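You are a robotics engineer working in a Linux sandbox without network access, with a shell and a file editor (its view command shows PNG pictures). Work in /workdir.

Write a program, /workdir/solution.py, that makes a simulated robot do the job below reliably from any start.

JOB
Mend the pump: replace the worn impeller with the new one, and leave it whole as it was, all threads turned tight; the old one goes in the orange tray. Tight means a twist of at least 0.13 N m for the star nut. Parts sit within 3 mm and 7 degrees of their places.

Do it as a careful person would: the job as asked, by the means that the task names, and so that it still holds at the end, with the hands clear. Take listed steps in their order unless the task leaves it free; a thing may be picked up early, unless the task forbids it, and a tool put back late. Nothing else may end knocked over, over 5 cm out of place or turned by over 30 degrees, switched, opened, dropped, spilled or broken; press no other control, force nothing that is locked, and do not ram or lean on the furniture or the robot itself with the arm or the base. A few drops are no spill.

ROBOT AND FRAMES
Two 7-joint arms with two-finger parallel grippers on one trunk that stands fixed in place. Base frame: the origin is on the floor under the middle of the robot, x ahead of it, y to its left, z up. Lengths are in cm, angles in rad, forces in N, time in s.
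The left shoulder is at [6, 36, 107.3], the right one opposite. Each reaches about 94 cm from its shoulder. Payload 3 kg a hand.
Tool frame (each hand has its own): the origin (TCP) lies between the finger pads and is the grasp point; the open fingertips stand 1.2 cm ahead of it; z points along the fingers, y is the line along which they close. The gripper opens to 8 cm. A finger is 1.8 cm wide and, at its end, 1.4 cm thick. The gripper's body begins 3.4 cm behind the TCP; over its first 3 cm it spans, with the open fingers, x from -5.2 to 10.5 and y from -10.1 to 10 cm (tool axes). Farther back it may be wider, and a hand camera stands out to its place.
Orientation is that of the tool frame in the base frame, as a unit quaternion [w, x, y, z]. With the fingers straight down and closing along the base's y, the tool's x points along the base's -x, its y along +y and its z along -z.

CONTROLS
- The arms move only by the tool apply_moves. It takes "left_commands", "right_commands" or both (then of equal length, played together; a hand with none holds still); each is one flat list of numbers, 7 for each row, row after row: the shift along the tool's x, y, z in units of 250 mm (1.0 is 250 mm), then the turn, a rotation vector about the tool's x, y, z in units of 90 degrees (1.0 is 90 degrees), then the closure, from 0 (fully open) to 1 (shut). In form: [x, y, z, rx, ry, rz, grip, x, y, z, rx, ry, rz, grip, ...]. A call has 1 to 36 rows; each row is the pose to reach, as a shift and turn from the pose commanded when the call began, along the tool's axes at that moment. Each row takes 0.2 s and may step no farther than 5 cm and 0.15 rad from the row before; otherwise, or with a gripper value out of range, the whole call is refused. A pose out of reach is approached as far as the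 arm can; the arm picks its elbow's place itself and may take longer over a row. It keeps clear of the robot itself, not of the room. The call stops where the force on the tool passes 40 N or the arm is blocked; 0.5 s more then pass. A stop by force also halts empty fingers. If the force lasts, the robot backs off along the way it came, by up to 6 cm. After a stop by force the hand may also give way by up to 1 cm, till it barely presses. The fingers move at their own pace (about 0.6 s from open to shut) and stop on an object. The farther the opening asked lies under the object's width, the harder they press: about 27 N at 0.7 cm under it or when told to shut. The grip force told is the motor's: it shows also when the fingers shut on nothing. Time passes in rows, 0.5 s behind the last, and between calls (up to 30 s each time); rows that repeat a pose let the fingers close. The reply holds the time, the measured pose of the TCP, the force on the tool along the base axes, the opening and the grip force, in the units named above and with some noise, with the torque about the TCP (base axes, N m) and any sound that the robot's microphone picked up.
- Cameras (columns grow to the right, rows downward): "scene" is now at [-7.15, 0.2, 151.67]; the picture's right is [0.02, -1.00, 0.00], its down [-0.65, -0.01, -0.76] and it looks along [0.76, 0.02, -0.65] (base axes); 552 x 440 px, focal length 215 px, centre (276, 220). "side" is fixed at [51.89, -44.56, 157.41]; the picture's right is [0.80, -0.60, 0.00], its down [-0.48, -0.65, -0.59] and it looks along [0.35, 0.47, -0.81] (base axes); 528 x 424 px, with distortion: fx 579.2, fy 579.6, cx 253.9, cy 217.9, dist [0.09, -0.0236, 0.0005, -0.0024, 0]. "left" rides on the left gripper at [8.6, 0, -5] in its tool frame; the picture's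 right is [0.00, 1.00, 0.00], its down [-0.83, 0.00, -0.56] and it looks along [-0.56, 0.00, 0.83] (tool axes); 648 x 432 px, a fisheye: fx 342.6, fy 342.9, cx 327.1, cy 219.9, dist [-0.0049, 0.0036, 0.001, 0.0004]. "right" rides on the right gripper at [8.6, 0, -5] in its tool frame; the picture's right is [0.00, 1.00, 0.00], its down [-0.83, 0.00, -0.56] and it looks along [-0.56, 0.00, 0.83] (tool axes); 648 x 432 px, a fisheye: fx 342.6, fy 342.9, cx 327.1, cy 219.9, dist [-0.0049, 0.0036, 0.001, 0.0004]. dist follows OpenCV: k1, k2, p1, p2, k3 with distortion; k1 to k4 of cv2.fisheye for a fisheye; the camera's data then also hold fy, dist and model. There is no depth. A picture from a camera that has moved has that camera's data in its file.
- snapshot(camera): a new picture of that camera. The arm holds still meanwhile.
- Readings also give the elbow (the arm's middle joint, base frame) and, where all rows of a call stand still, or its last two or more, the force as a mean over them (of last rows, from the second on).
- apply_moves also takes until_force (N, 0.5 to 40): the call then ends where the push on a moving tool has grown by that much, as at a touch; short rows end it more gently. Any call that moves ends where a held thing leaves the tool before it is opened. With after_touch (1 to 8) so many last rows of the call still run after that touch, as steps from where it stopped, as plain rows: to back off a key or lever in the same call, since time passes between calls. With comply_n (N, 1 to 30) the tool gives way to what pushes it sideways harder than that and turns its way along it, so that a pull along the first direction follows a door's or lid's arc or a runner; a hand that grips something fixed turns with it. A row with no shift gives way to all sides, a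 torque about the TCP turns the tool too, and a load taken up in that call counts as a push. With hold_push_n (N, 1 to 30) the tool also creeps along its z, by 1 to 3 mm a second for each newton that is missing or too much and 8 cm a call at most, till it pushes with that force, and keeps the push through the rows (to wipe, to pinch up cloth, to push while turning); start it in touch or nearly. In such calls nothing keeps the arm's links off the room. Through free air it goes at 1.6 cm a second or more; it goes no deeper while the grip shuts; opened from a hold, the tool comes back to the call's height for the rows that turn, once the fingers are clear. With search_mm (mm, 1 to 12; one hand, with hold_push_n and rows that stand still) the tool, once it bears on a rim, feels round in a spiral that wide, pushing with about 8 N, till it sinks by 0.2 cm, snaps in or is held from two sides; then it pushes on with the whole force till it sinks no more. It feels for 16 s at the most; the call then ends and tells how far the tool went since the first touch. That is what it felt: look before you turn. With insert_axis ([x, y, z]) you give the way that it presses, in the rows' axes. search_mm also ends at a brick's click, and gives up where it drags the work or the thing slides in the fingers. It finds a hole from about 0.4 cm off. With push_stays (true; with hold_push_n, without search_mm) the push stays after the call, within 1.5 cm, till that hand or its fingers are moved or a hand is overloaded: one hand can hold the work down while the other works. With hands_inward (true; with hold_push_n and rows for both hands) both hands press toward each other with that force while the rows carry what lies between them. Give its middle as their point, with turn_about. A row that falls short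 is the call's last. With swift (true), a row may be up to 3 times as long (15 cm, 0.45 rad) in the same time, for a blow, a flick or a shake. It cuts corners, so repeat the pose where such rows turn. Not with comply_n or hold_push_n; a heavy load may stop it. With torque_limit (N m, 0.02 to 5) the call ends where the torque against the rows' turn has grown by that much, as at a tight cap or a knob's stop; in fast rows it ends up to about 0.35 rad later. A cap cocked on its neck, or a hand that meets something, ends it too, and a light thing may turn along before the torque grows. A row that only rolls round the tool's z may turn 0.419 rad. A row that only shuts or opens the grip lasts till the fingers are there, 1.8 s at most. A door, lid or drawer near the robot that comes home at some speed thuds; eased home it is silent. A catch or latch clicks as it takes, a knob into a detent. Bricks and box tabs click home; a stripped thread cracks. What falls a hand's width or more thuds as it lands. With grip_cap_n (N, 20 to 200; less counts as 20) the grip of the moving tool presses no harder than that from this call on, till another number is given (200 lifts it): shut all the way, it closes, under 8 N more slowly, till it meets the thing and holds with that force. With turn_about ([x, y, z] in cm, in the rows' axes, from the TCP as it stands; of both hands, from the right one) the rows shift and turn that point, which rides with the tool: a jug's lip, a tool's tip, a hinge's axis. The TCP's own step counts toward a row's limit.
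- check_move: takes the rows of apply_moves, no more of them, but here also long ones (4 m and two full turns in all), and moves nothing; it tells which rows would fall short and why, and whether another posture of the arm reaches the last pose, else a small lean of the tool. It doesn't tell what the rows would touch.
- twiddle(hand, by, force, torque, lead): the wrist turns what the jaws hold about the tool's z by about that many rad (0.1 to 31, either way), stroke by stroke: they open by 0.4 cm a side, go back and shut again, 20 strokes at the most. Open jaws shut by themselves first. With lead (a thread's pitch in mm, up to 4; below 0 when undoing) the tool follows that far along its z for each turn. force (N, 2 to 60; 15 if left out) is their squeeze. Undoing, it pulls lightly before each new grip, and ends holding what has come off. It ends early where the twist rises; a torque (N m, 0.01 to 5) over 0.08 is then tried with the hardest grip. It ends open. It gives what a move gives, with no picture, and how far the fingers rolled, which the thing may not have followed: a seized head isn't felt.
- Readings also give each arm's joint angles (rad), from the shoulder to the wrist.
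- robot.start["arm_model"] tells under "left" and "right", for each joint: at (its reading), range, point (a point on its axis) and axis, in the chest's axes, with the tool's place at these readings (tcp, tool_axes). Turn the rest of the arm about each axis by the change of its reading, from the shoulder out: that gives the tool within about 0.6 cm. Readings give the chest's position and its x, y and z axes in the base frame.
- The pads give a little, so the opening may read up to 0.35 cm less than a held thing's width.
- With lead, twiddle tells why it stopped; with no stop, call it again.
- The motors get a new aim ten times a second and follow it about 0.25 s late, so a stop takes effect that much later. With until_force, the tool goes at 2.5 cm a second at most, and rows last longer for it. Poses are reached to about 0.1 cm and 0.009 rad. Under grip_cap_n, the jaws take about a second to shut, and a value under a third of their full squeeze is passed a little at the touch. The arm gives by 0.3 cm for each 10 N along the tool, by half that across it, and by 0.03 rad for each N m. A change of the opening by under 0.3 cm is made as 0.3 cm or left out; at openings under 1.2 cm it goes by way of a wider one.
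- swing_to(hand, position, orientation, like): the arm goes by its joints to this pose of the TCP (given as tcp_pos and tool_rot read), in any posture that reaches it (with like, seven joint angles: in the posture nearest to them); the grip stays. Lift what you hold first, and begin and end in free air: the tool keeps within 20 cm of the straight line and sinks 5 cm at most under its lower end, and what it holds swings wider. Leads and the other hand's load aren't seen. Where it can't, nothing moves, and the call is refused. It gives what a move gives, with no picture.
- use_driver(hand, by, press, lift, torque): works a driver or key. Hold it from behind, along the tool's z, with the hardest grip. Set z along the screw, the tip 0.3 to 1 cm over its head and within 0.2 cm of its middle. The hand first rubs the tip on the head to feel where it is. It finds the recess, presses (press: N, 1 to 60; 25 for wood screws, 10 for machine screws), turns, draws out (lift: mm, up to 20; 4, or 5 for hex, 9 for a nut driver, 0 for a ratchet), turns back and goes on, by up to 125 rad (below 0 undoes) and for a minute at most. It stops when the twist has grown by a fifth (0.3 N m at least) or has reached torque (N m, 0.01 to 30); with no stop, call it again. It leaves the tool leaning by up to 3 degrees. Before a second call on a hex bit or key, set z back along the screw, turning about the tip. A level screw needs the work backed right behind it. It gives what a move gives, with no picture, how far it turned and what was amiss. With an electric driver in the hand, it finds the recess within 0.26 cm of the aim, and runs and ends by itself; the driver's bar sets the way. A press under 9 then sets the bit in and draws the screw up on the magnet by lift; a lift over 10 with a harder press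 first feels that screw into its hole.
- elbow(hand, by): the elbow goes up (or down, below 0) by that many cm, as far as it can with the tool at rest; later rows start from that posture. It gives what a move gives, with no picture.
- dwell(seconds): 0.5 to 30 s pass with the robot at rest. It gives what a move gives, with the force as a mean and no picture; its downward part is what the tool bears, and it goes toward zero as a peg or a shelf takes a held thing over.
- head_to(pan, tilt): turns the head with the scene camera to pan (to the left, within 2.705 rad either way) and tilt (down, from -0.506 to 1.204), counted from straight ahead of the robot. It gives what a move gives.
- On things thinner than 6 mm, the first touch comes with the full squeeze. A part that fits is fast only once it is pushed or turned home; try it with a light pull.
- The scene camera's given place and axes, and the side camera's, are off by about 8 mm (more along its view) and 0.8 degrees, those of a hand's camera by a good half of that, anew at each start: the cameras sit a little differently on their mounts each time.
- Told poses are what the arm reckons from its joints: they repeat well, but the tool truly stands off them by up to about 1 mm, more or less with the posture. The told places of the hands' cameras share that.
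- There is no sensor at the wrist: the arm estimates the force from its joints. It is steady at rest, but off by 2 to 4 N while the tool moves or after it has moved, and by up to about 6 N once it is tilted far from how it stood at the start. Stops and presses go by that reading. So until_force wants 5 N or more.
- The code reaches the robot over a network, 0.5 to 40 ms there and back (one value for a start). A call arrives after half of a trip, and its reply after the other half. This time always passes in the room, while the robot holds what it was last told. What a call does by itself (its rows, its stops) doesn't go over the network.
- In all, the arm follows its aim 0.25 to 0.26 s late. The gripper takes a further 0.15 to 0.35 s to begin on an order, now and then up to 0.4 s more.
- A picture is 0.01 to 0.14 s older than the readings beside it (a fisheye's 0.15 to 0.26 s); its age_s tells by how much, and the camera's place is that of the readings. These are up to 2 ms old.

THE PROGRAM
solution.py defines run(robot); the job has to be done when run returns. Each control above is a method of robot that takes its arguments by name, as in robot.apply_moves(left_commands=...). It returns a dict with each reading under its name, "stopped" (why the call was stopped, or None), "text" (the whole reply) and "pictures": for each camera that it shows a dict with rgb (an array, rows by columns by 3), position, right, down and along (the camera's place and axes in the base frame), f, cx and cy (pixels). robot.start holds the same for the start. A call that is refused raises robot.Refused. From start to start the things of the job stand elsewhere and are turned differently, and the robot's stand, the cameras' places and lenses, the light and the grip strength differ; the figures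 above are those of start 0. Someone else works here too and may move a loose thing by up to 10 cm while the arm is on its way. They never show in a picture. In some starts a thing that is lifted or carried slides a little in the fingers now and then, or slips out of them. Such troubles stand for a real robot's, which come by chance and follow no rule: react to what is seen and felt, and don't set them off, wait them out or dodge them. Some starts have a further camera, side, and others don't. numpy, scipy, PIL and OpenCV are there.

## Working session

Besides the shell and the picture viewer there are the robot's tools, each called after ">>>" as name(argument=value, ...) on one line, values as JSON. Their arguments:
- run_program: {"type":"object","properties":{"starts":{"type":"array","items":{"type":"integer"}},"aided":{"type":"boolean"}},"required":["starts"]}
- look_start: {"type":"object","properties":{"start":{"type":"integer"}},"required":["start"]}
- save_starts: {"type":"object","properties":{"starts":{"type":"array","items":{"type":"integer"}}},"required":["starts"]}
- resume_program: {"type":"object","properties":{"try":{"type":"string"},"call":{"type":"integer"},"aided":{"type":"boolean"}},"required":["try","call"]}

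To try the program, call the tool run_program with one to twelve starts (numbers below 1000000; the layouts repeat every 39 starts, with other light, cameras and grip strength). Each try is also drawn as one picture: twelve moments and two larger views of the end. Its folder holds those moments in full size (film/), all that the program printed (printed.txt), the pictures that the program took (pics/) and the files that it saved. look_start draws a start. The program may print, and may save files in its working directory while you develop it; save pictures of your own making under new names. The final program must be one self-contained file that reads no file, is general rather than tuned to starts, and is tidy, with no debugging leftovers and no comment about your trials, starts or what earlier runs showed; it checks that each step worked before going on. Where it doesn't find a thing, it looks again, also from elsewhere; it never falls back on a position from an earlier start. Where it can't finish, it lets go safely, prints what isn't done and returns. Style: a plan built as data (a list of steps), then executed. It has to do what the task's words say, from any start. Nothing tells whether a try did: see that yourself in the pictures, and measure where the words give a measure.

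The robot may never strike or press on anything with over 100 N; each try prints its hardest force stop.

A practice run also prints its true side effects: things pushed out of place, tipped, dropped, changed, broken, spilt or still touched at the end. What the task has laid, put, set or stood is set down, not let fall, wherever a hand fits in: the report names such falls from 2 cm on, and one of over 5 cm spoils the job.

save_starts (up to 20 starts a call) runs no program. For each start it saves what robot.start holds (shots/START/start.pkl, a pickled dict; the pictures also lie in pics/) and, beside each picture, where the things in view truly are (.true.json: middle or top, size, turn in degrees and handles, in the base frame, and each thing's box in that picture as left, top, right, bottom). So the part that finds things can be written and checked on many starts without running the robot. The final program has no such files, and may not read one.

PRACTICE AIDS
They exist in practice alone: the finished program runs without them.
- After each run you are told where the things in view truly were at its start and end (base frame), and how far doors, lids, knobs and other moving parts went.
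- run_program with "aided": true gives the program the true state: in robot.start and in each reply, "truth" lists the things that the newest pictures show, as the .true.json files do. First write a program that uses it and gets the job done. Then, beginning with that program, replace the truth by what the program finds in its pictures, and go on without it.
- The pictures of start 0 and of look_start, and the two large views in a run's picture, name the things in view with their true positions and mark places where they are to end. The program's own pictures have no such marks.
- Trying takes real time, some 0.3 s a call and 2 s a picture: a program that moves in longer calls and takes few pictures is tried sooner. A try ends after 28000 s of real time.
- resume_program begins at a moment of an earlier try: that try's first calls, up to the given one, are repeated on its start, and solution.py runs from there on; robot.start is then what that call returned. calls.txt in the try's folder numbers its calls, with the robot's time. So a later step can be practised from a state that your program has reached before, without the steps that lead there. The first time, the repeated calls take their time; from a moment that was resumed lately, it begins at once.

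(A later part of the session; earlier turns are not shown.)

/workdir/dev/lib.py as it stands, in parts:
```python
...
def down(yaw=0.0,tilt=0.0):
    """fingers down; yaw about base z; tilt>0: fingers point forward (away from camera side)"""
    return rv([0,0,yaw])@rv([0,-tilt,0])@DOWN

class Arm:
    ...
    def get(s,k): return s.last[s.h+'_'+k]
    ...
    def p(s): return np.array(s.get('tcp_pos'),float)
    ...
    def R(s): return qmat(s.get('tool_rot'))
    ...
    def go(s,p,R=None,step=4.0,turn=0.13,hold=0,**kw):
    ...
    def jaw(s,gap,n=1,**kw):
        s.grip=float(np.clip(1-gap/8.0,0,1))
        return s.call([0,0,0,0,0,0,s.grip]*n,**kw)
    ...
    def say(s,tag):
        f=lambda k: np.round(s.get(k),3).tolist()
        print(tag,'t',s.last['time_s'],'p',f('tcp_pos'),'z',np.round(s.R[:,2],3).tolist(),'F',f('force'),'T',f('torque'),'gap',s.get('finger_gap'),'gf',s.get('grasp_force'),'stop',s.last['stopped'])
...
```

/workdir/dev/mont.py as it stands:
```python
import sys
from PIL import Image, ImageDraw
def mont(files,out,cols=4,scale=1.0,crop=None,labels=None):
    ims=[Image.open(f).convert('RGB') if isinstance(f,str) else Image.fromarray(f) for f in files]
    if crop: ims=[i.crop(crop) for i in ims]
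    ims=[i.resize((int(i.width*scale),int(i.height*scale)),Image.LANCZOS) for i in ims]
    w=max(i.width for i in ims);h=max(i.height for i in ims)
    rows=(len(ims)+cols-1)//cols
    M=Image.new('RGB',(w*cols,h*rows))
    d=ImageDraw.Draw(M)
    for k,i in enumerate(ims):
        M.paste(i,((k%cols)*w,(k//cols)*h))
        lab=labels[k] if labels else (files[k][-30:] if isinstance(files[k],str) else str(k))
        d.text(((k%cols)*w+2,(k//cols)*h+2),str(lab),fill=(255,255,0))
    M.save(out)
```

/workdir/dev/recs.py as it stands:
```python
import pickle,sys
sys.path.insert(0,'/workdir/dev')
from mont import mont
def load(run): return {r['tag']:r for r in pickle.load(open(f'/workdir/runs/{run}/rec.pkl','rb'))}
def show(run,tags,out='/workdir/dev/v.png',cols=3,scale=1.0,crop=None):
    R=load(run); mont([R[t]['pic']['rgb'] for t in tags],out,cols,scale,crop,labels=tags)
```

View /workdir/dev/v.png

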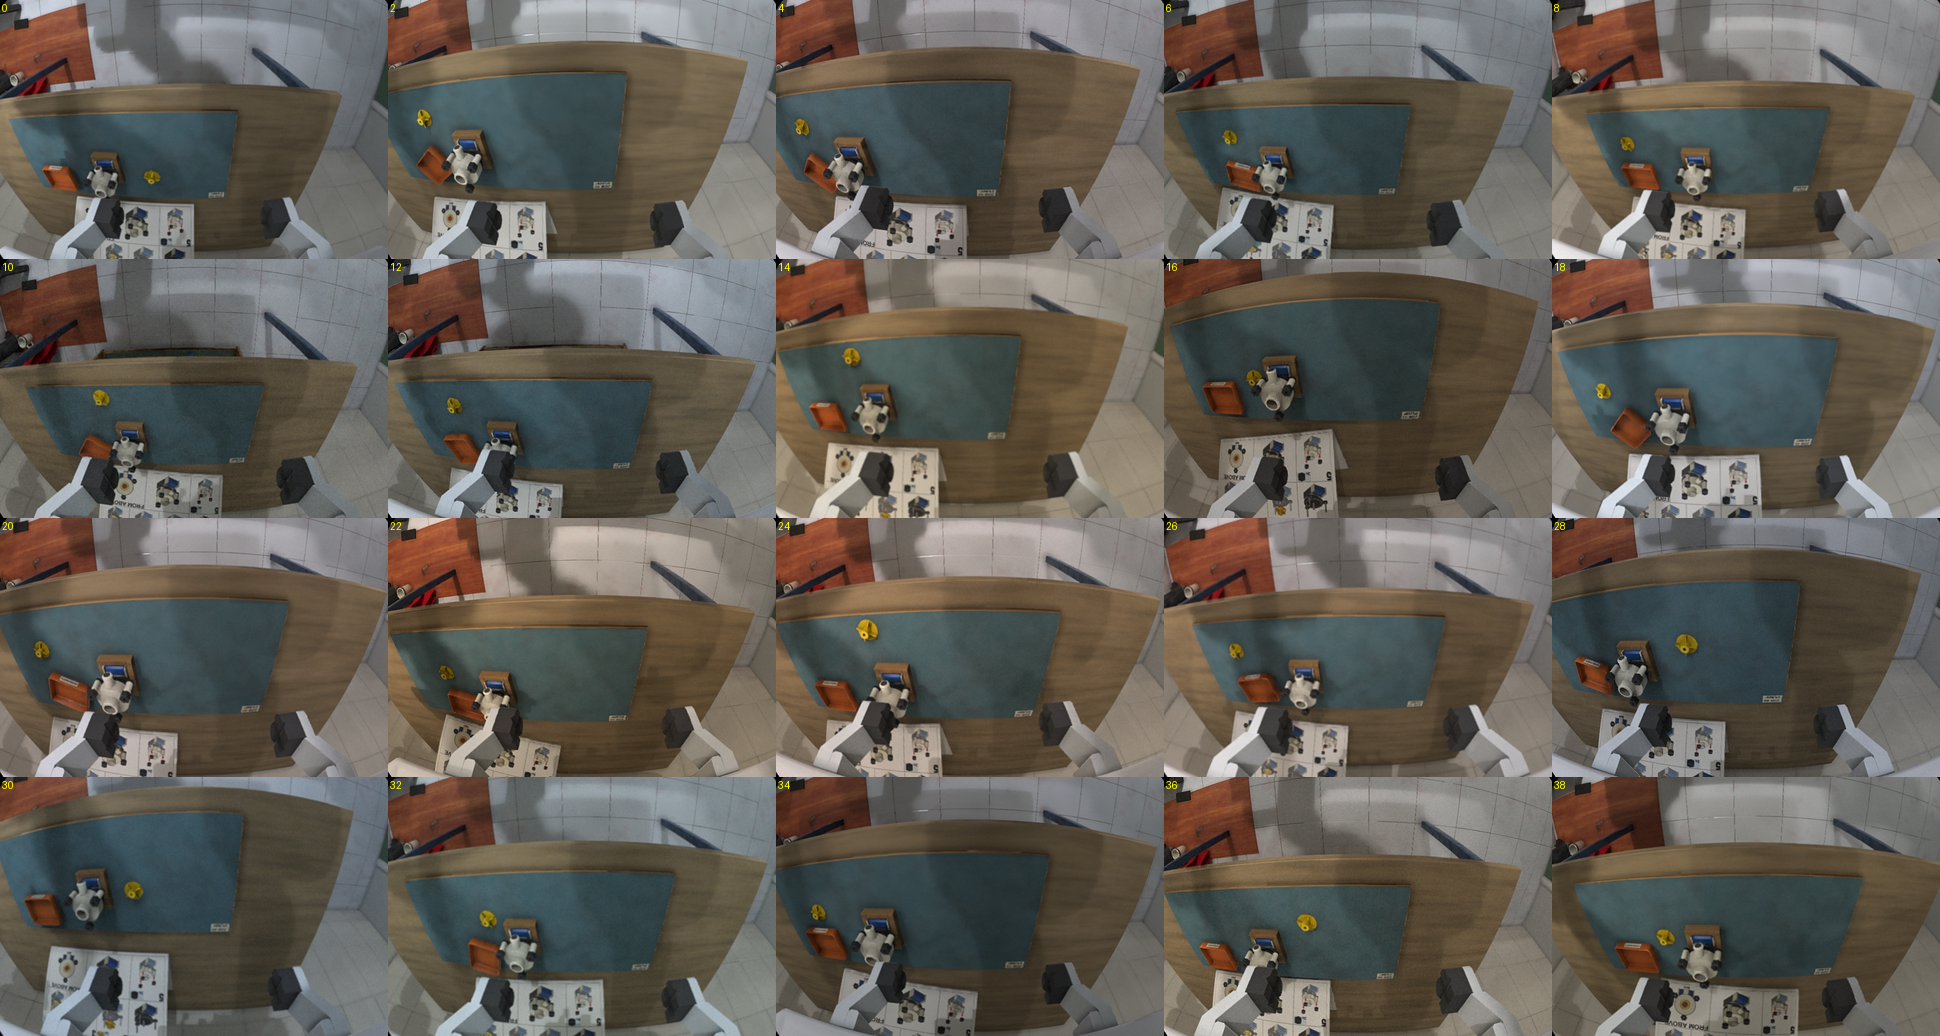

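```bash
cd /workdir; python - <<'EOF'
import pickle,json,numpy as np,glob
L={}
for n in range(39):
    T={}
    for f in glob.glob(f'shots/{n}/**/*.true.json',recursive=True):
        t=json.load(open(f)); t=t if isinstance(t,list) else t.get('things',t)
        for o in t: T[o['name']]=o
    if 'pump housing' not in T: print(n,list(T)); continue
    c=np.array(T['pump housing']['centre'][:2])+[0.5,0]; ni=np.array(T['new impeller']['centre'][:2])
    o=T.get('orange tray') or T.get('pump scrap'); 
    if o is None: print(n,list(T)); continue
    tr=np.array((o.get('centre') or o.get('top'))[:2])
    D=lambda p,y: np.hypot(p[0]-6,p[1]-y)
    L[n]=dict(c=c,new=ni,tray=tr,tyaw=o['yaw'])
    print(n,c,'new',np.round(ni-c,1),'L%.0f R%.0f'%(D(ni,36),D(ni,-36)),'tray',np.round(tr-c,1),o['yaw'],'L%.0f R%.0f'%(D(tr,36),D(tr,-36)), 'new-tray %.1f'%np.linalg.norm(ni-tr))
pickle.dump(L,open('dev/layouts.pkl','wb'))
EOF
```

```text
0 [77.  1.] new [ 2.4 11.8] L77 R88 tray [  4.5 -19.5] -90.0 L93 R78 new-tray 31.4
1 [77. 16.] new [ -9.4 -17.9] L72 R70 tray [  6.2 -12.9] -97.0 L84 R87 new-tray 16.4
2 [77. 11.] new [ -9.7 -12.2] L72 R70 tray [  4.7 -15.3] -55.0 L86 R82 new-tray 14.7
3 [82. 11.] new [-13.3  -0.4] L68 R78 tray [  3.8 -12.5] -67.0 L88 R87 new-tray 20.9
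4 [77. 11.] new [ -9.  -14.1] L73 R70 tray [  5.8 -14.3] 45.0 L86 R83 new-tray 14.8
5 [82. 21.] new [-13.4  -8.7] L67 R79 tray [  5.3 -14.7] -127.0 L87 R92 new-tray 19.6
6 [77. 11.] new [ -8.9 -12.9] L73 R71 tray [  5.  -13.1] -103.0 L85 R83 new-tray 13.9
7 [77. 11.] new [-5.8 -8.7] L73 R76 tray [  4.5 -19.5] -90.0 L88 R80 new-tray 14.9
8 [77. 11.] new [ -7.4 -20.4] L78 R69 tray [  4.5 -19.5] -90.0 L88 R80 new-tray 11.9
9 [77. 16.] new [ -7.  -20.3] L76 R71 tray [  6.1 -12.4] -19.0 L84 R87 new-tray 15.3
10 [77. 11.] new [-13.9  -6.1] L65 R70 tray [  6.1 -14.4] 141.0 L87 R84 new-tray 21.7
11 [77.  6.] new [-3.6 11.1] L70 R86 tray [  4.5 -19.5] -90.0 L90 R79 new-tray 31.7
12 [82. 11.] new [-10.5 -12.2] L75 R74 tray [  5.1 -15.4] 10.0 L91 R87 new-tray 15.9
13 [77. 11.] new [-13.9 -15.2] L70 R65 tray [  3.8 -12.5] -65.0 L84 R82 new-tray 17.9
14 [77.  6.] new [-13.6  -4.7] L67 R68 tray [  4.5 -19.5] -90.0 L90 R79 new-tray 23.4
15 [77. 16.] new [-10.4 -10.9] L68 R73 tray [  3.6 -14.9] 97.0 L82 R83 new-tray 14.6
16 [77. 11.] new [-0.6 -8. ] L78 R80 tray [  4.5 -19.5] -90.0 L88 R80 new-tray 12.6
17 [82. 11.] new [-12.3 -19.3] L78 R69 tray [  5.7 -10.4] -3.0 L89 R90 new-tray 20.1
18 [77.  1.] new [ -5.4 -19.8] L85 R68 tray [  6. -15.] 132.0 L92 R80 new-tray 12.4
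19 [77. 11.] new [ -9.5 -19.1] L76 R68 tray [  3.6 -12.5] 177.0 L83 R82 new-tray 14.7
20 [77. 11.] new [ -7.4 -19.5] L78 R69 tray [  5.1 -15.8] -112.0 L86 R82 new-tray 13.0
21 [77.  1.] new [-13.5  -8.9] L72 R64 tray [  3.6 -13.6] 39.0 L89 R78 new-tray 17.7
22 [77.  6.] new [ -5.1 -15.1] L80 R71 tray [  6.4 -12.5] 75.0 L88 R83 new-tray 11.8
23 [82. 16.] new [ -3.5 -13.1] L80 R82 tray [  6.4 -11.5] 91.0 L88 R92 new-tray 10.0
24 [77. 11.] new [-14.1  -3.5] L64 R72 tray [  4.5 -19.5] -90.0 L88 R80 new-tray 24.5
25 [82. 11.] new [-12.2 -17.1] L76 R70 tray [  4.5 -19.5] -90.0 L92 R85 new-tray 16.9
26 [77.  1.] new [ -8.8 -19.1] L82 R65 tray [  3.6 -15.4] -81.0 L90 R78 new-tray 12.9
27 [82. 16.] new [-13.1 -18. ] L73 R72 tray [  4.3 -12.9] -101.0 L87 R89 new-tray 18.1
28 [77.  1.] new [-5.1 12.1] L70 R82 tray [  3.8 -16.3] -108.0 L91 R78 new-tray 29.8
29 [77. 11.] new [-11.8 -16.3] L72 R67 tray [  4.5 -19.5] -90.0 L88 R80 new-tray 16.6
30 [77.  1.] new [-0.3  9.5] L75 R85 tray [  4.5 -19.5] -90.0 L93 R78 new-tray 29.4
31 [77. 16.] new [ -8.4 -18.2] L73 R71 tray [  7.2 -11.7] 83.0 L84 R88 new-tray 16.9
32 [77. 11.] new [-6.  -8.4] L73 R76 tray [  6.7 -13. ] 161.0 L86 R85 new-tray 13.5
33 [82. 16.] new [-12.7  -7.2] L69 R78 tray [  3.7 -16.1] 158.0 L87 R87 new-tray 18.7
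34 [77. 11.] new [ -4.9 -18.1] L79 R72 tray [  4.5 -19.5] -90.0 L88 R80 new-tray 9.5
35 [77.  1.] new [ -8.8 -12. ] L78 R67 tray [  4.5 -19.5] -90.0 L93 R78 new-tray 15.3
36 [77.  6.] new [-8.5 11.2] L65 R82 tray [  4.5 -19.5] -90.0 L90 R79 new-tray 33.3
37 [77.  6.] new [ -8.4 -13.8] L76 R69 tray [  4.5 -19.5] -90.0 L90 R79 new-tray 14.1
38 [77. 21.] new [-2.4 -9.6] L73 R83 tray [  4.5 -19.5] -90.0 L83 R84 new-tray 12.1
```

```bash
cd /workdir; python - <<'EOF'
import pickle,sys,glob
sys.path.insert(0,'dev')
from mont import mont
print(sorted(glob.glob('runs/014_start1/film/*')))
fs=sorted(glob.glob('runs/014_start1/film/*'))
from PIL import Image
print(Image.open(fs[0]).size)
EOF
```

```text
['runs/014_start1/film/00_433s.png', 'runs/014_start1/film/01_456s.png', 'runs/014_start1/film/02_508s.png', 'runs/014_start1/film/03_535s.png', 'runs/014_start1/film/04_567s.png', 'runs/014_start1/film/05_632s.png', 'runs/014_start1/film/06_666s.png', 'runs/014_start1/film/07_743s.png', 'runs/014_start1/film/08_785s.png', 'runs/014_start1/film/09_828s.png', 'runs/014_start1/film/10_929s.png', 'runs/014_start1/film/11_971s.png']
(640, 400)
```

View /workdir/runs/014_start1/film.png

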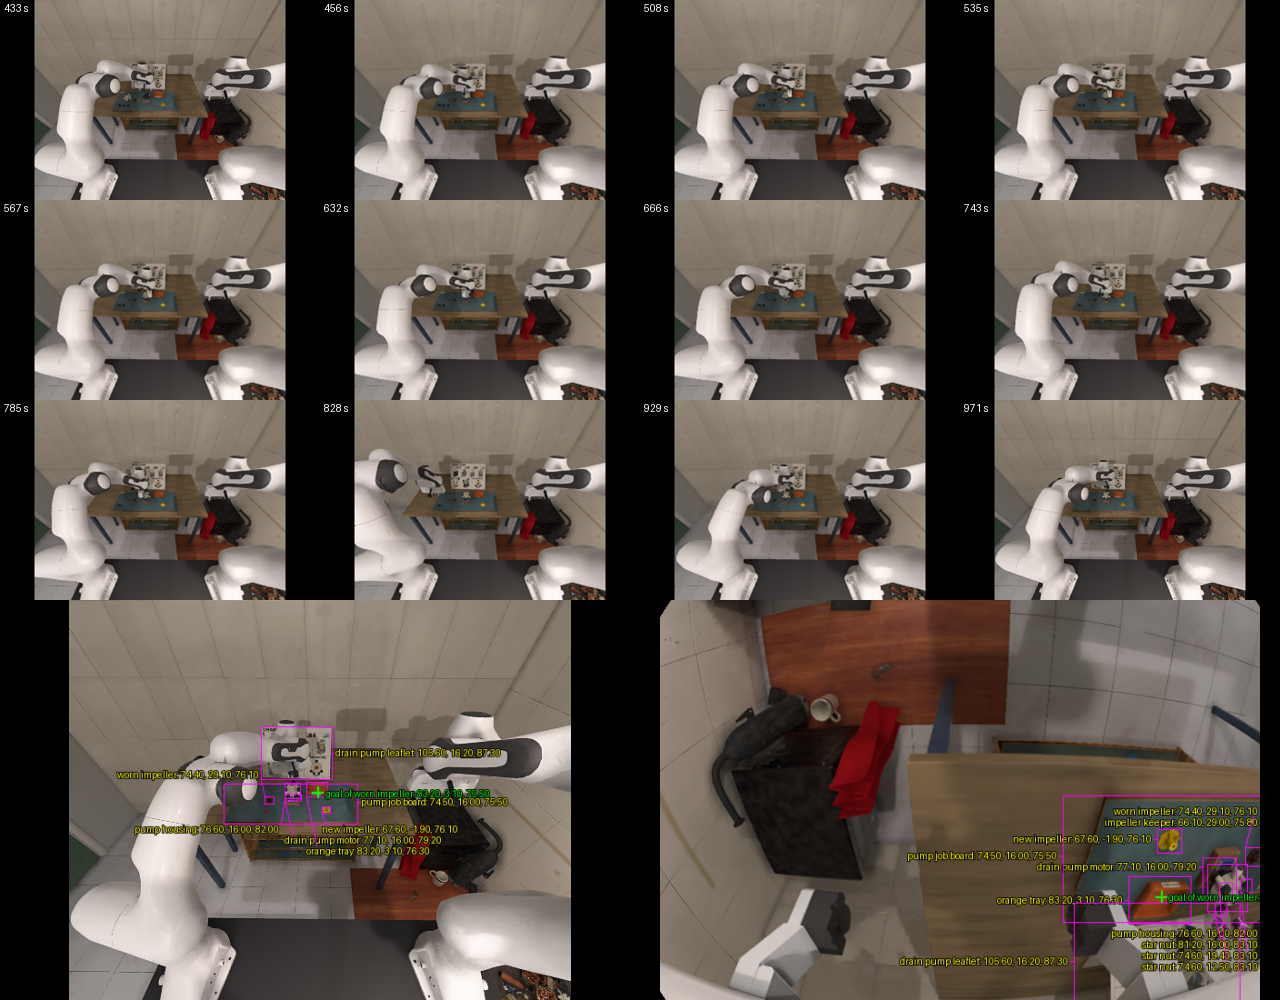

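```bash
cd /workdir; cat > dev/e11.py <<'EOF'
d=math.radians
def run(robot):
    L=Arm(robot,'left'); R=Arm(robot,'right'); rec=[]
    def snap(tag):
        p=L.snap('right'); rec.append(dict(tag=tag,pic=p,p=L.p,R=L.R,gap=L.get('finger_gap'),truth=L.shot['truth'],q=L.get('joint angles')))
        pickle.dump(rec,open('rec.pkl','wb'))
    R.go([55,-25,108],down(d(70),d(0))); R.go([55,-15,108],down(d(90),d(56)),hold=1); R.say('R'); L.last=R.last
    L.grip=1-2.45/8
    for y in (0,-90,-180):
        L.go([55,8,112],down(d(y)),hold=2); L.say('L'); snap('y%d'%y)
    L.go([55,8,112],down(d(-90)),hold=1); L.jaw(8,3); snap('open')
    L.go([55,5,112],down(d(-90),d(80)),hold=2); L.say('L'); snap('front')
    L.jaw(2.45,3); snap('front2')
EOF
cat dev/lib.py dev/e11.py > solution.py
```

```text
(no output)
```

>>> run_program(starts=[18], aided=true)

```text
start 18: the program ran to its end; ended at 23 s after 15 calls; force stops 0; side effects: none; picture: runs/015_start18/film.png
truly, at the start (base frame, cm): new impeller middle [71.6, -18.8, 76.1], turned -134.0 degrees; pump housing middle [76.5, 1.0, 82.0], turned -90.0 degrees; star nut middle [81.2, 1.0, 83.1], turned -90.0 degrees; star nut middle [74.6, 4.4, 83.1], turned -90.0 degrees; star nut middle [74.6, -2.5, 83.1], turned -90.0 degrees; pump scrap top [83.0, -14.0, 75.5], turned 132.0 degrees; drain pump motor middle [77.1, 1.0, 79.2], turned -90.0 degrees; pump job board middle [74.5, 1.0, 75.5], turned -90.0 degrees; orange tray middle [83.0, -14.0, 76.3], turned 132.0 degrees
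truly, at the end (base frame, cm): new impeller middle [71.6, -18.8, 76.1], turned -134.0 degrees; pump housing middle [76.5, 1.0, 82.0], turned -90.0 degrees; star nut middle [81.2, 1.0, 83.1], turned -90.0 degrees; star nut middle [74.6, 4.4, 83.1], turned -90.0 degrees; star nut middle [74.6, -2.5, 83.1], turned -90.0 degrees; pump scrap top [83.0, -14.0, 75.5], turned 132.0 degrees; drain pump motor middle [77.1, 1.0, 79.2], turned -90.0 degrees; pump job board middle [74.5, 1.0, 75.5], turned -90.0 degrees; orange tray middle [83.0, -14.0, 76.3], turned 132.0 degrees
R t 4.9 p [55.02, -14.97, 107.98] z [0.003, 0.828, -0.561] F [0.0, -0.4, 2.9] T [-0.42, 0.29, 0.12] gap 8.0 gf 0.0 stop None
L t 6.4 p [54.98, 8.01, 111.95] z [0.002, 0.0, -1.0] F [-0.4, -1.4, -0.5] T [0.11, -0.03, -0.13] gap 2.48 gf 0.1 stop None
L t 10.0 p [54.97, 8.0, 112.0] z [-0.003, 0.0, -1.0] F [-0.4, -1.2, 0.7] T [0.23, -0.07, -0.07] gap 2.48 gf 0.1 stop None
L t 13.5 p [55.06, 7.99, 112.04] z [-0.0, 0.004, -1.0] F [-0.5, -2.2, 0.2] T [0.32, -0.11, -0.03] gap 2.48 gf 0.1 stop None
L t 21.5 p [55.04, 4.91, 112.03] z [-0.002, -0.983, -0.181] F [1.4, -1.0, -1.7] T [0.03, 0.19, -0.01] gap 7.97 gf 0.0 stop None
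```

```bash
cd /workdir; cat > dev/handview.py <<'EOF'
import sys; sys.path.insert(0,'dev')
from recs import *
import numpy as np,cv2
from PIL import Image,ImageDraw
R=load('015_start18')
def proj(pic,X):
    M=np.array([pic['right'],pic['down'],pic['along']]); c=(X-pic['position'])@M.T
    r=np.hypot(c[...,0],c[...,1]); th=np.arctan2(r,c[...,2]); k=pic['dist']; td=th*(1+k[0]*th**2+k[1]*th**4+k[2]*th**6+k[3]*th**8)
    return np.stack([pic['f']*td*c[...,0]/r+pic['cx'],pic['fy']*td*c[...,1]/r+pic['cy']],-1)
ims=[]
for tag,ax,rng,fix in (('y0',(0,2),((-12,14),(-17,3)),0),('y-180',(0,2),((-12,14),(-17,3)),0),('y-90',(1,2),((-13,13),(-17,3)),0),('open',(1,2),((-13,13),(-17,3)),0),('front',(1,0),((-13,13),(-7,13)),-4),('front2',(1,0),((-13,13),(-7,13)),0)):
    r=R[tag]; S=24
    u=np.arange(rng[0][0],rng[0][1],1/S); v=np.arange(rng[1][0],rng[1][1],1/S); U,V=np.meshgrid(u,v)
    X=np.full(U.shape+(3,),float(fix)); X[...,ax[0]]=U; X[...,ax[1]]=V
    px=proj(r['pic'],X@r['R'].T+r['p']).astype('float32')
    im=Image.fromarray(cv2.remap(r['pic']['rgb'],px[...,0],px[...,1],cv2.INTER_CUBIC)); d=ImageDraw.Draw(im)
    for a in range(rng[0][0],rng[0][1],2):
        for b in range(rng[1][0]+1,rng[1][1],2):
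            x=(a-rng[0][0])*S;y=(b-rng[1][0])*S; d.ellipse((x-1,y-1,x+1,y+1),fill=(255,0,0))
            if a==rng[0][0]: d.text((x+3,y-5),str(b),fill=(255,255,0))
        d.text(((a-rng[0][0])*S,12),str(a),fill=(255,255,0))
    ims.append(np.array(im))
mont(ims,'dev/v.png',3,1.0)
EOF
python dev/handview.py
```

```text
(no output)
```

View /workdir/dev/v.png

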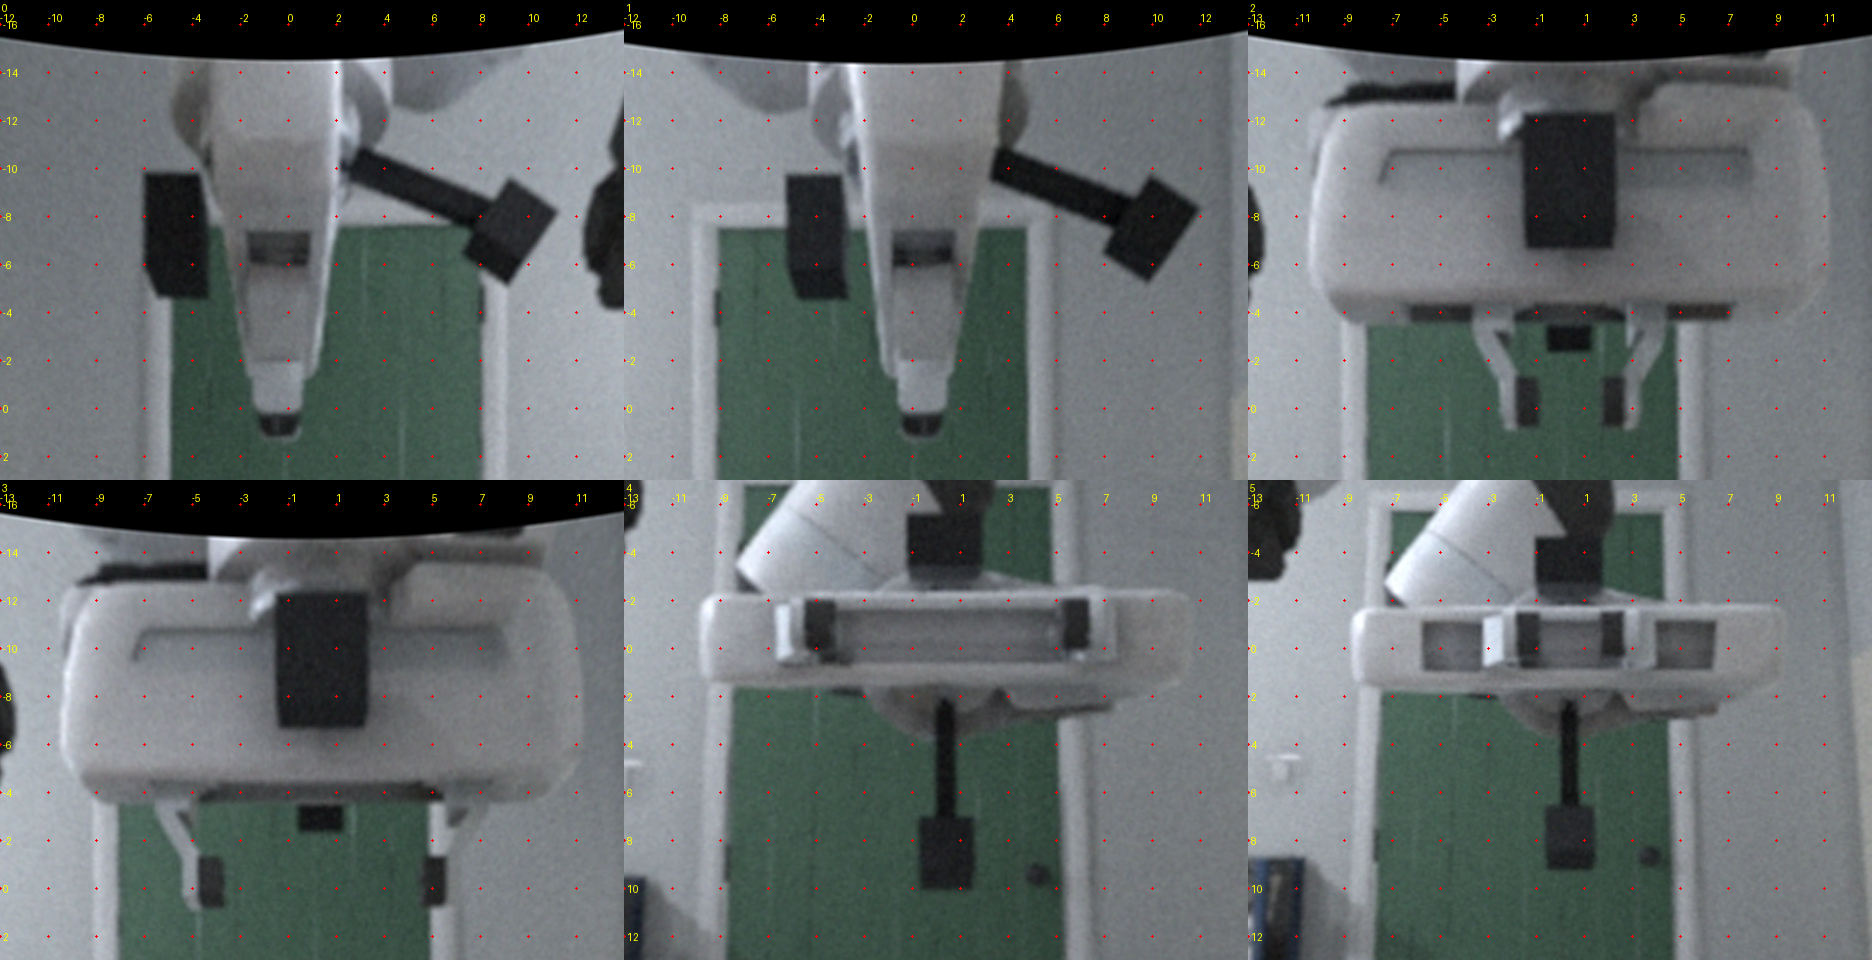

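```bash
mkdir -p /workdir/dev/src; cd /workdir; cat > dev/src/a_geom.py <<'EOF'
"""Mend the drain pump: swap the worn impeller for the new one.

Lengths are in cm, angles in rad, forces in N. A pose is a 4 x 4 matrix. A part's
own frame has its origin in the middle of its foot and z up along its axis; the
pump's frame lies on the flange, with x toward the stud opposite the outlet.
"""
import math
from collections import namedtuple
from math import radians

import cv2
import numpy as np
from scipy.ndimage import map_coordinates
from scipy.spatial.transform import Rotation

UP = np.array([0.0, 0.0, 1.0])


# ---------------------------------------------------------------- geometry

def spin(vector):
    return Rotation.from_rotvec(np.array(vector, float)).as_matrix()


def rotvec(matrix):
    return Rotation.from_matrix(matrix).as_rotvec()


def pose(position=(0, 0, 0), rotation=None):
    result = np.eye(4)
    result[:3, 3] = position
    if rotation is not None:
        result[:3, :3] = rotation
    return result


def upright(position, yaw=0.0):
    return pose(position, spin(yaw * UP))


def apply(frame, points):
    return np.asarray(points, float) @ frame[:3, :3].T + frame[:3, 3]


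def invert(frame):
    return pose(-frame[:3, :3].T @ frame[:3, 3], frame[:3, :3].T)


def shifted(frame, offset):
    return pose(frame[:3, 3] + offset, frame[:3, :3])


def nudged(frame, change):
    """The frame moved by a small shift and turn along its own axes."""
    return frame @ pose(change[:3], spin(change[3:]))


def heading(frame):
    return math.atan2(frame[1, 0], frame[0, 0])


def wrap(angle):
    return (angle + math.pi) % math.tau - math.pi


def apart(first, second):
    """Level distance between two poses."""
    return float(np.linalg.norm(first[:2, 3] - second[:2, 3]))


class Prism:
    """A solid whose section is a rounded rectangle: a box, a cylinder or a tray."""

    def __init__(self, z0, z1, radius=0.0, half=(0.0, 0.0), at=(0.0, 0.0), frame=None,
                 rims=(True, True), bores=(0.0, 0.0), drawn=True):
        self.frame = (np.eye(4) if frame is None else frame) @ pose((*at, 0))
        self.back = invert(self.frame)
        self.ends, self.radius, self.half = (z0, z1), radius, np.array(half, float)
        self.rims, self.bores, self.drawn = rims, bores, drawn

    def ring(self, z, count, radius=None):
        """Points round the section at height z and their tangents, in its own frame."""
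        radius = self.radius if radius is None else radius
        if not self.half.any():
            angle = (np.arange(count) + 0.5) * math.tau / count
            out = np.column_stack([np.cos(angle), np.sin(angle)])
            flat = radius * out
        else:
            along = np.linspace(-1, 1, max(count // 4, 2))
            side = np.column_stack([np.ones_like(along), along])
            quarter = np.array([[0, 1], [-1, 0]])
            turns = [np.linalg.matrix_power(quarter, k) for k in range(4)]
            out = np.vstack([np.tile(turn[0], (len(along), 1)) for turn in turns])
            flat = np.vstack([side @ turn for turn in turns]) * self.half + radius * out
        level = np.zeros(len(flat))
        return (np.column_stack([flat, level + z]),
                np.column_stack([-out[:, 1], out[:, 0], level]))

    def skin(self, spacing=0.5, levels=None):
        """Points on its side faces."""
        girth = 4 * max(2 * self.half.max(), 0.5 * math.pi * self.radius)
        levels = levels or int((self.ends[1] - self.ends[0]) / spacing) + 2
        rings = [self.ring(z, max(int(girth / spacing), 16))[0]
                 for z in np.linspace(*self.ends, levels)]
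        return apply(self.frame, np.vstack(rings))

    def distance(self, points):
        """Signed distance of points from its surface."""
        local = apply(self.back, points)
        beyond = np.abs(local[..., :2]) - self.half
        side = (np.linalg.norm(np.maximum(beyond, 0), axis=-1)
                + np.minimum(beyond.max(axis=-1), 0) - self.radius)
        end = np.maximum(self.ends[0] - local[..., 2], local[..., 2] - self.ends[1])
        outside = np.hypot(np.maximum(side, 0), np.maximum(end, 0))
        return outside + np.minimum(np.maximum(side, end), 0)

    def edges(self, eye, spacing):
        """Points and tangents of the lines that it may show to an eye."""
        eye = apply(self.back, eye)
        lines = []
        for z, rim, bore in zip(self.ends, self.rims, self.bores):
            for radius in [self.radius] * rim + [bore] * bool(bore):
                girth = math.tau * radius + 4 * self.half.sum()
                lines.append(self.ring(z, max(int(girth / spacing), 12), radius))
        span = np.linalg.norm(eye[:2])
        if not self.half.any() and span > 1.2 * self.radius:
            heights = np.arange(self.ends[0] + spacing, self.ends[1] - spacing / 2, spacing)
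            for side in (-1, 1):
                angle = math.atan2(eye[1], eye[0]) + side * math.acos(self.radius / span)
                foot = self.radius * np.array([math.cos(angle), math.sin(angle), 0])
                lines.append((foot + np.outer(heights, UP), np.tile(UP, (len(heights), 1))))
        points, tangents = map(np.vstack, zip(*lines))
        return apply(self.frame, points), tangents @ self.frame[:3, :3].T


def box(x, y, z):
    return Prism(*z, half=((x[1] - x[0]) / 2, (y[1] - y[0]) / 2), at=(sum(x) / 2, sum(y) / 2),
                 drawn=False)


def distance(shape, points):
    return np.min([prism.distance(points) for prism in shape], axis=0)


def hidden(shape, points, eye):
    """Which of the points the shape hides from the eye."""
    toward = eye - points
    toward /= np.linalg.norm(toward, axis=1, keepdims=True)
    steps = np.geomspace(0.08, 14, 26)[:, None, None]
    return (distance(shape, points + steps * toward) < -0.025).any(axis=0)
EOF
cat > dev/src/c_view.py <<'EOF'


# ------------------------------------------------------------------ vision

class View:
    """A picture and the camera that took it."""

    def __init__(self, picture, mount=np.eye(4), cover=()):
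        axes = np.column_stack([picture[key] for key in ("right", "down", "along")])
        self.told = pose(picture["position"], spin(rotvec(axes)))
        self.camera = self.told @ mount
        self.rgb = picture["rgb"].astype(np.float32)
        self.size = np.array(self.rgb.shape[1::-1])
        self.focal = np.array([picture["f"], picture.get("fy", picture["f"])])
        self.middle = np.array([picture["cx"], picture["cy"]])
        self.fisheye = picture.get("model") == "fisheye"
        self.bend = np.r_[picture["dist"][::-1], 1.0] if self.fisheye else None
        self.covered = self.silhouette(cover, grow=4)

    def lens(self, points):
        """Pixels of points given in the camera's frame."""
        off = np.maximum(np.hypot(points[..., 0], points[..., 1]), 1e-9)
        angle = np.arctan2(off, points[..., 2])
        if self.fisheye:
            radius = angle * np.polyval(self.bend, angle ** 2)
        else:
            radius = np.tan(np.minimum(angle, 1.5))
        return points[..., :2] * (radius / off)[..., None] * self.focal + self.middle

    def pixels(self, points):
        return self.lens(apply(invert(self.camera), points))

    def ground(self, pixels, height):
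        """Where the rays through pixels meet a level plane."""
        flat = (np.asarray(pixels, float) - self.middle) / self.focal
        radius = np.maximum(np.linalg.norm(flat, axis=-1, keepdims=True), 1e-9)
        angle = radius / np.polyval(self.bend, radius ** 2) if self.fisheye else np.arctan(radius)
        rays = np.concatenate([flat / radius * np.sin(angle), np.cos(angle)], axis=-1)
        rays = rays @ self.camera[:3, :3].T
        eye = self.camera[:3, 3]
        return eye + rays * (height - eye[2]) / np.minimum(rays[..., 2:], -0.02)

    def silhouette(self, solids, grow=0):
        """The pixels covered by solids, given as (shape, pose)."""
        mask = np.zeros(self.rgb.shape[:2], np.uint8)
        for shape, frame in solids:
            for prism in shape:
                pixels = self.pixels(apply(frame, prism.skin(levels=2)))
                hull = cv2.convexHull(np.round(pixels * 8).astype(np.int32))
                cv2.fillConvexPoly(mask, hull, 1, shift=3)
        return grown(mask, grow)

    def clear(self, pixels, margin=4):
        """Which pixels lie in the picture and are not covered."""
        inside = ((pixels >= margin) & (pixels < self.size - 1 - margin)).all(axis=-1)
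        column, row = np.clip(np.round(pixels), 0, self.size - 1).astype(int).T
        return inside & ~self.covered[row, column]

    def tones(self):
        """The picture as brightness and two stressed colour differences."""
        red, green, blue = np.moveaxis(cv2.GaussianBlur(self.rgb, (0, 0), 0.6), 2, 0)
        return np.stack([(red + green + blue) / 3, red - green, 0.7 * (green - blue)])


def grown(mask, by):
    kernel = cv2.getStructuringElement(cv2.MORPH_ELLIPSE, (2 * by + 1,) * 2)
    return cv2.dilate(mask.astype(np.uint8), kernel).astype(bool)


class Sighting:
    """A shape's edges as matched in one view. Poses here are in the camera's frame."""

    def __init__(self, view, shape):
        self.view, self.shape, self.tones = view, shape, view.tones()

    def outline(self, frame):
        eye = invert(frame)[:3, 3]
        spacing = 2.5 * np.linalg.norm(eye) / self.view.focal[0]
        lines = [prism.edges(eye, spacing) for prism in self.shape if prism.drawn]
        points, tangents = map(np.vstack, zip(*lines))
        pixels = self.view.lens(apply(frame, points))
        run = self.view.lens(apply(frame, points + 0.01 * tangents)) - pixels
        run /= np.maximum(np.linalg.norm(run, axis=1, keepdims=True), 1e-9)
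        keep = self.view.clear(pixels) & ~hidden(self.shape, points, eye)
        self.points, self.normals = points[keep], run[keep] @ [[0, 1], [-1, 0]]
        return pixels[keep]

    def slide(self, pixels, reach):
        """The shift of the whole outline that best lines it up with the picture's edges."""
        rows, columns = np.gradient(self.tones, axis=(1, 2))
        slope = columns + 1j * rows
        field = (slope ** 2).sum(axis=0) / ((np.abs(slope) ** 2).sum(axis=0) + 9)
        field = cv2.GaussianBlur(np.dstack([field.real, field.imag]), (0, 0), 1.2)
        field = np.pad(field, ((reach, reach), (reach, reach), (0, 0)))
        twice = (self.normals @ [1, 1j]) ** 2
        score = np.zeros((2 * reach + 1,) * 2)
        for (column, row), way in zip(np.round(pixels).astype(int), twice):
            patch = field[row:row + 2 * reach + 1, column:column + 2 * reach + 1]
            score += patch[..., 0] * way.real + patch[..., 1] * way.imag
        return np.array(np.unravel_index(score.argmax(), score.shape))[::-1] - reach

    def match(self, frame, reach, slide=0):
        """Look across each outline point for the picture's edge."""
        pixels = self.outline(frame)
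        if slide:
            pixels = pixels + self.slide(pixels, slide)
        offsets = np.arange(-reach - 1.5, reach + 1.75, 0.5)
        across = pixels[:, None] + offsets[:, None] * self.normals[:, None]
        run = (self.normals @ [[0, 1], [-1, 0]])[:, None]
        grid = np.stack([across - 1.2 * run, across, across + 1.2 * run])
        profile = np.stack([map_coordinates(tone, [grid[..., 1], grid[..., 0]], order=1,
                                            mode="nearest").mean(axis=0) for tone in self.tones])
        step = np.linalg.norm(profile[..., 4:] - profile[..., :-4], axis=0)
        left, centre, right = step[:, :-2], step[:, 1:-1], step[:, 2:]
        offsets = offsets[3:-3]
        merit = (centre >= left) * (centre > right) * centre / (centre + 12)
        merit = merit * np.exp(-(offsets / reach) ** 2) * (centre > 3.5)
        best = np.arange(len(pixels)), merit.argmax(axis=1)
        curve = np.minimum(left - 2 * centre + right, -1e-6)[best]
        found = offsets[best[1]] + np.clip(0.25 * (left - right)[best] / curve, -0.3, 0.3)
        self.targets = pixels + found[:, None] * self.normals
        self.weights = (merit[best] > 0) * (centre / (centre + 8))[best]

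    def misses(self, frame):
        return ((self.view.lens(apply(frame, self.points)) - self.targets) * self.normals).sum(1)


def fit(sightings, frames, spread, slide=0):
    """Find the numbers x for which frames(x) lays each shape on its picture's edges.

    spread is how far each number may be expected from 0. Returns x and, for each
    sighting, the share of its outline that was found.
    """
    spread = np.asarray(spread, float)
    x = np.zeros(len(spread))

    def misses(at):
        return np.concatenate([s.misses(f) for s, f in zip(sightings, frames(at))])

    for stage, reach in enumerate((5, 4, 2.5, 2)):
        for sighting, frame in zip(sightings, frames(x)):
            sighting.match(frame, reach, slide * (stage == 0))
        strength = np.concatenate([s.weights for s in sightings])
        for scale in [30] * bool(slide and stage == 0) + [reach / 2, reach / 3, reach / 3]:
            now = misses(x)
            slope = np.column_stack([(misses(x + 1e-4 * unit) - now) / 1e-4
                                     for unit in np.eye(len(x))])
            weight = 0.3 * strength / (1 + (now / scale) ** 2) ** 2
            x -= np.linalg.solve(slope.T * weight @ slope + np.diag(spread ** -2.0),
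                                 slope.T * weight @ now + x / spread ** 2)
    return x, [((np.abs(s.misses(f)) < 1.2) & (s.weights > 0)).sum() / max(len(s.points), 20)
               for s, f in zip(sightings, frames(x))]
EOF
cat > dev/src/b_parts.py <<'EOF'


# ------------------------------------------------------- the things' shapes

FLANGE = 4.6
STUD_ANGLES = (radians(-125), radians(125), 0.0)
STUDS = [(4.2 * math.cos(angle), 4.2 * math.sin(angle)) for angle in STUD_ANGLES]
NUT_SEAT = 2.7
OUTLET = pose((0, 0, 1.3), spin((0, -math.pi / 2, 0)))
NO_FOOT = (False, True)

HOUSING = [Prism(0, 2.65, 3.0), Prism(2.65, 4.3, 1.3, rims=(False, False)),
           Prism(4.3, 4.7, 1.45, rims=NO_FOOT, bores=(0, 1.05)),
           Prism(2.8, 5.8, 0.8, frame=OUTLET, rims=NO_FOOT)]
HOUSING += [Prism(0, NUT_SEAT, 0.65, at=at, bores=(0, 0.3)) for at in STUDS]
NUTS_ON = [Prism(NUT_SEAT, NUT_SEAT + 1.4, 0.98, at=at, bores=(0, 0.25)) for at in STUDS]


def hand_shape(gap):
    """The gripper in its tool frame; the first four boxes are the fingers."""
    half = gap / 2
    spans = [((half, half + 1.4), 0.9, (-1.1, 1.2)), ((half + 0.5, half + 2.4), 1.1, (-3.4, -1.1))]
    fingers = [box((-x, x), sorted(side * v for v in y), z) for y, x, z in spans for side in (-1, 1)]
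    return fingers + [box((-2.2, 2.2), (-10.2, 10.2), (-7, -3.4)),
                      box((-3.2, 3.2), (-10.4, 10.4), (-13, -7)),
                      box((-5.4, -2.2), (-1.8, 1.8), (-10, -3.9)),
                      box((7.2, 11.2), (-1.5, 1.5), (-10, -4.6))]
EOF
cat > dev/vt.py <<'EOF'
import sys,glob,time,pickle
sys.path.insert(0,'/workdir/dev')
from recs import load
from mont import mont
src=''.join(open(f).read() for f in sorted(glob.glob('/workdir/dev/src/*.py')))
exec(compile(src,'main','exec'))
from PIL import Image,ImageDraw
def tool(r): return pose(r['p'],r['R'])
def mkview(r,mount=np.eye(4)):
    v=View(r['pic'],mount,[(hand_shape(r['gap'])[:4],tool(r))]); return v
def overlay(s,frame,S=3,pad=25,box=None,gam=0.75):
    px=s.view.lens(apply(frame,s.points))
    if box is None:
        lo=np.maximum(px.min(0)-pad,0).astype(int); hi=np.minimum(px.max(0)+pad,s.view.size).astype(int)
    else: lo,hi=np.array(box[:2]),np.array(box[2:])
    im=(np.clip(s.view.rgb[lo[1]:hi[1],lo[0]:hi[0]]/255,0,1)**gam*255).astype('uint8')
    im=cv2.resize(im,None,fx=S,fy=S,interpolation=cv2.INTER_CUBIC)
    ok=(np.abs(s.misses(frame))<1.2)&(s.weights>0)
    for p,o in zip((px-lo+0.5)*S-0.5,ok): cv2.circle(im,(int(round(p[0])),int(round(p[1]))),1,(0,255,0) if o else (255,0,0),-1)
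    return im
def truth(r,name): return [t for t in r['truth'] if t['name']==name]
def calib(run,tags=('y30','y-70','y-170'),shape=None,zs=0.02):
    R=load(run); shape=shape or HOUSING+NUTS_ON
    h=truth(R['over'],'pump housing')[0]['centre']; P=upright((h[0]+0.5,h[1],79.7))
    S=[Sighting(mkview(R[t]),shape) for t in tags if t in R]
    def frames(x):
        M=nudged(np.eye(4),x[:6]); Q=nudged(P,np.r_[x[6:9],0,0,x[9]])
        return [invert(s.view.told@M)@Q for s in S]
    x,q=fit(S,frames,[.5,.5,.5,.012,.012,.012,1,1,zs,.05],slide=35)
    return R,S,frames(x),x,q,nudged(np.eye(4),x[:6]),nudged(P,np.r_[x[6:9],0,0,x[9]])
RUNS=['011_start3','011_start5','011_start17','011_start38','012_start1','012_start2','012_start3','012_start5','012_start15','012_start18']
EOF
cat > dev/t1.py <<'EOF'
exec(open('/workdir/dev/vt.py').read())
for run in RUNS:
    t=time.time()
    R,S,F,x,q,M,P=calib(run,('y30','y50','y-60','y-70','y-170'))
    print(run,np.round(x[:3],2),np.round(np.degrees(x[3:6]),2),np.round(x[6:9],2),round(np.degrees(x[9]),2),np.round(q,2),'%.1fs'%(time.time()-t))
    if run=='012_start18': mont([overlay(s,f,2.5) for s,f in zip(S,F)],'/workdir/dev/v.png',3)
EOF
python dev/t1.py
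```

```text
011_start3 [ 0.02  0.01 -0.18] [-0.33  0.35  0.23] [ 0.03 -0.07 -0.  ] -0.06 [0.44 0.45 0.41] 1.0s
011_start5 [ 0.27 -0.14  0.18] [ 1.06 -0.58 -0.51] [ 0.16 -0.07  0.  ] -0.36 [0.31 0.23 0.31] 1.0s
011_start17 [0.04 0.02 0.18] [0.16 0.18 0.12] [-0.05 -0.02  0.  ] 0.15 [0.47 0.47 0.41] 1.0s
011_start38 [ 0.06 -0.28  0.36] [ 0.14 -0.3  -0.19] [-0.1   0.05  0.  ] 0.35 [0.52 0.49 0.33] 1.1s
012_start1 [ 0.28 -0.13 -0.18] [ 0.43  0.11 -0.06] [-0.06  0.03 -0.  ] -0.51 [0.44 0.43 0.41] 1.1s
012_start2 [ 0.32 -0.35  0.31] [0.13 0.63 0.32] [0.02 0.08 0.  ] -0.09 [0.49 0.41 0.38] 1.2s
012_start3 [ 0.06  0.11 -0.21] [ 0.06 -0.03 -0.03] [ 0.03 -0.03 -0.  ] 0.12 [0.38 0.38 0.43] 1.1s
012_start5 [ 0.15 -0.12  0.08] [1.12 0.22 0.11] [-0.02 -0.07  0.  ] 0.08 [0.36 0.3  0.34] 1.1s
012_start15 [ 0.64 -0.03 -0.17] [0.28 0.54 0.11] [ 0.02 -0.04 -0.  ] -0.24 [0.46 0.43 0.42] 1.1s
012_start18 [ 0.16 -0.21 -0.2 ] [ 0.54 -0.01 -0.05] [ 0.05  0.01 -0.  ] 0.13 [0.48 0.49 0.47] 1.0s
```

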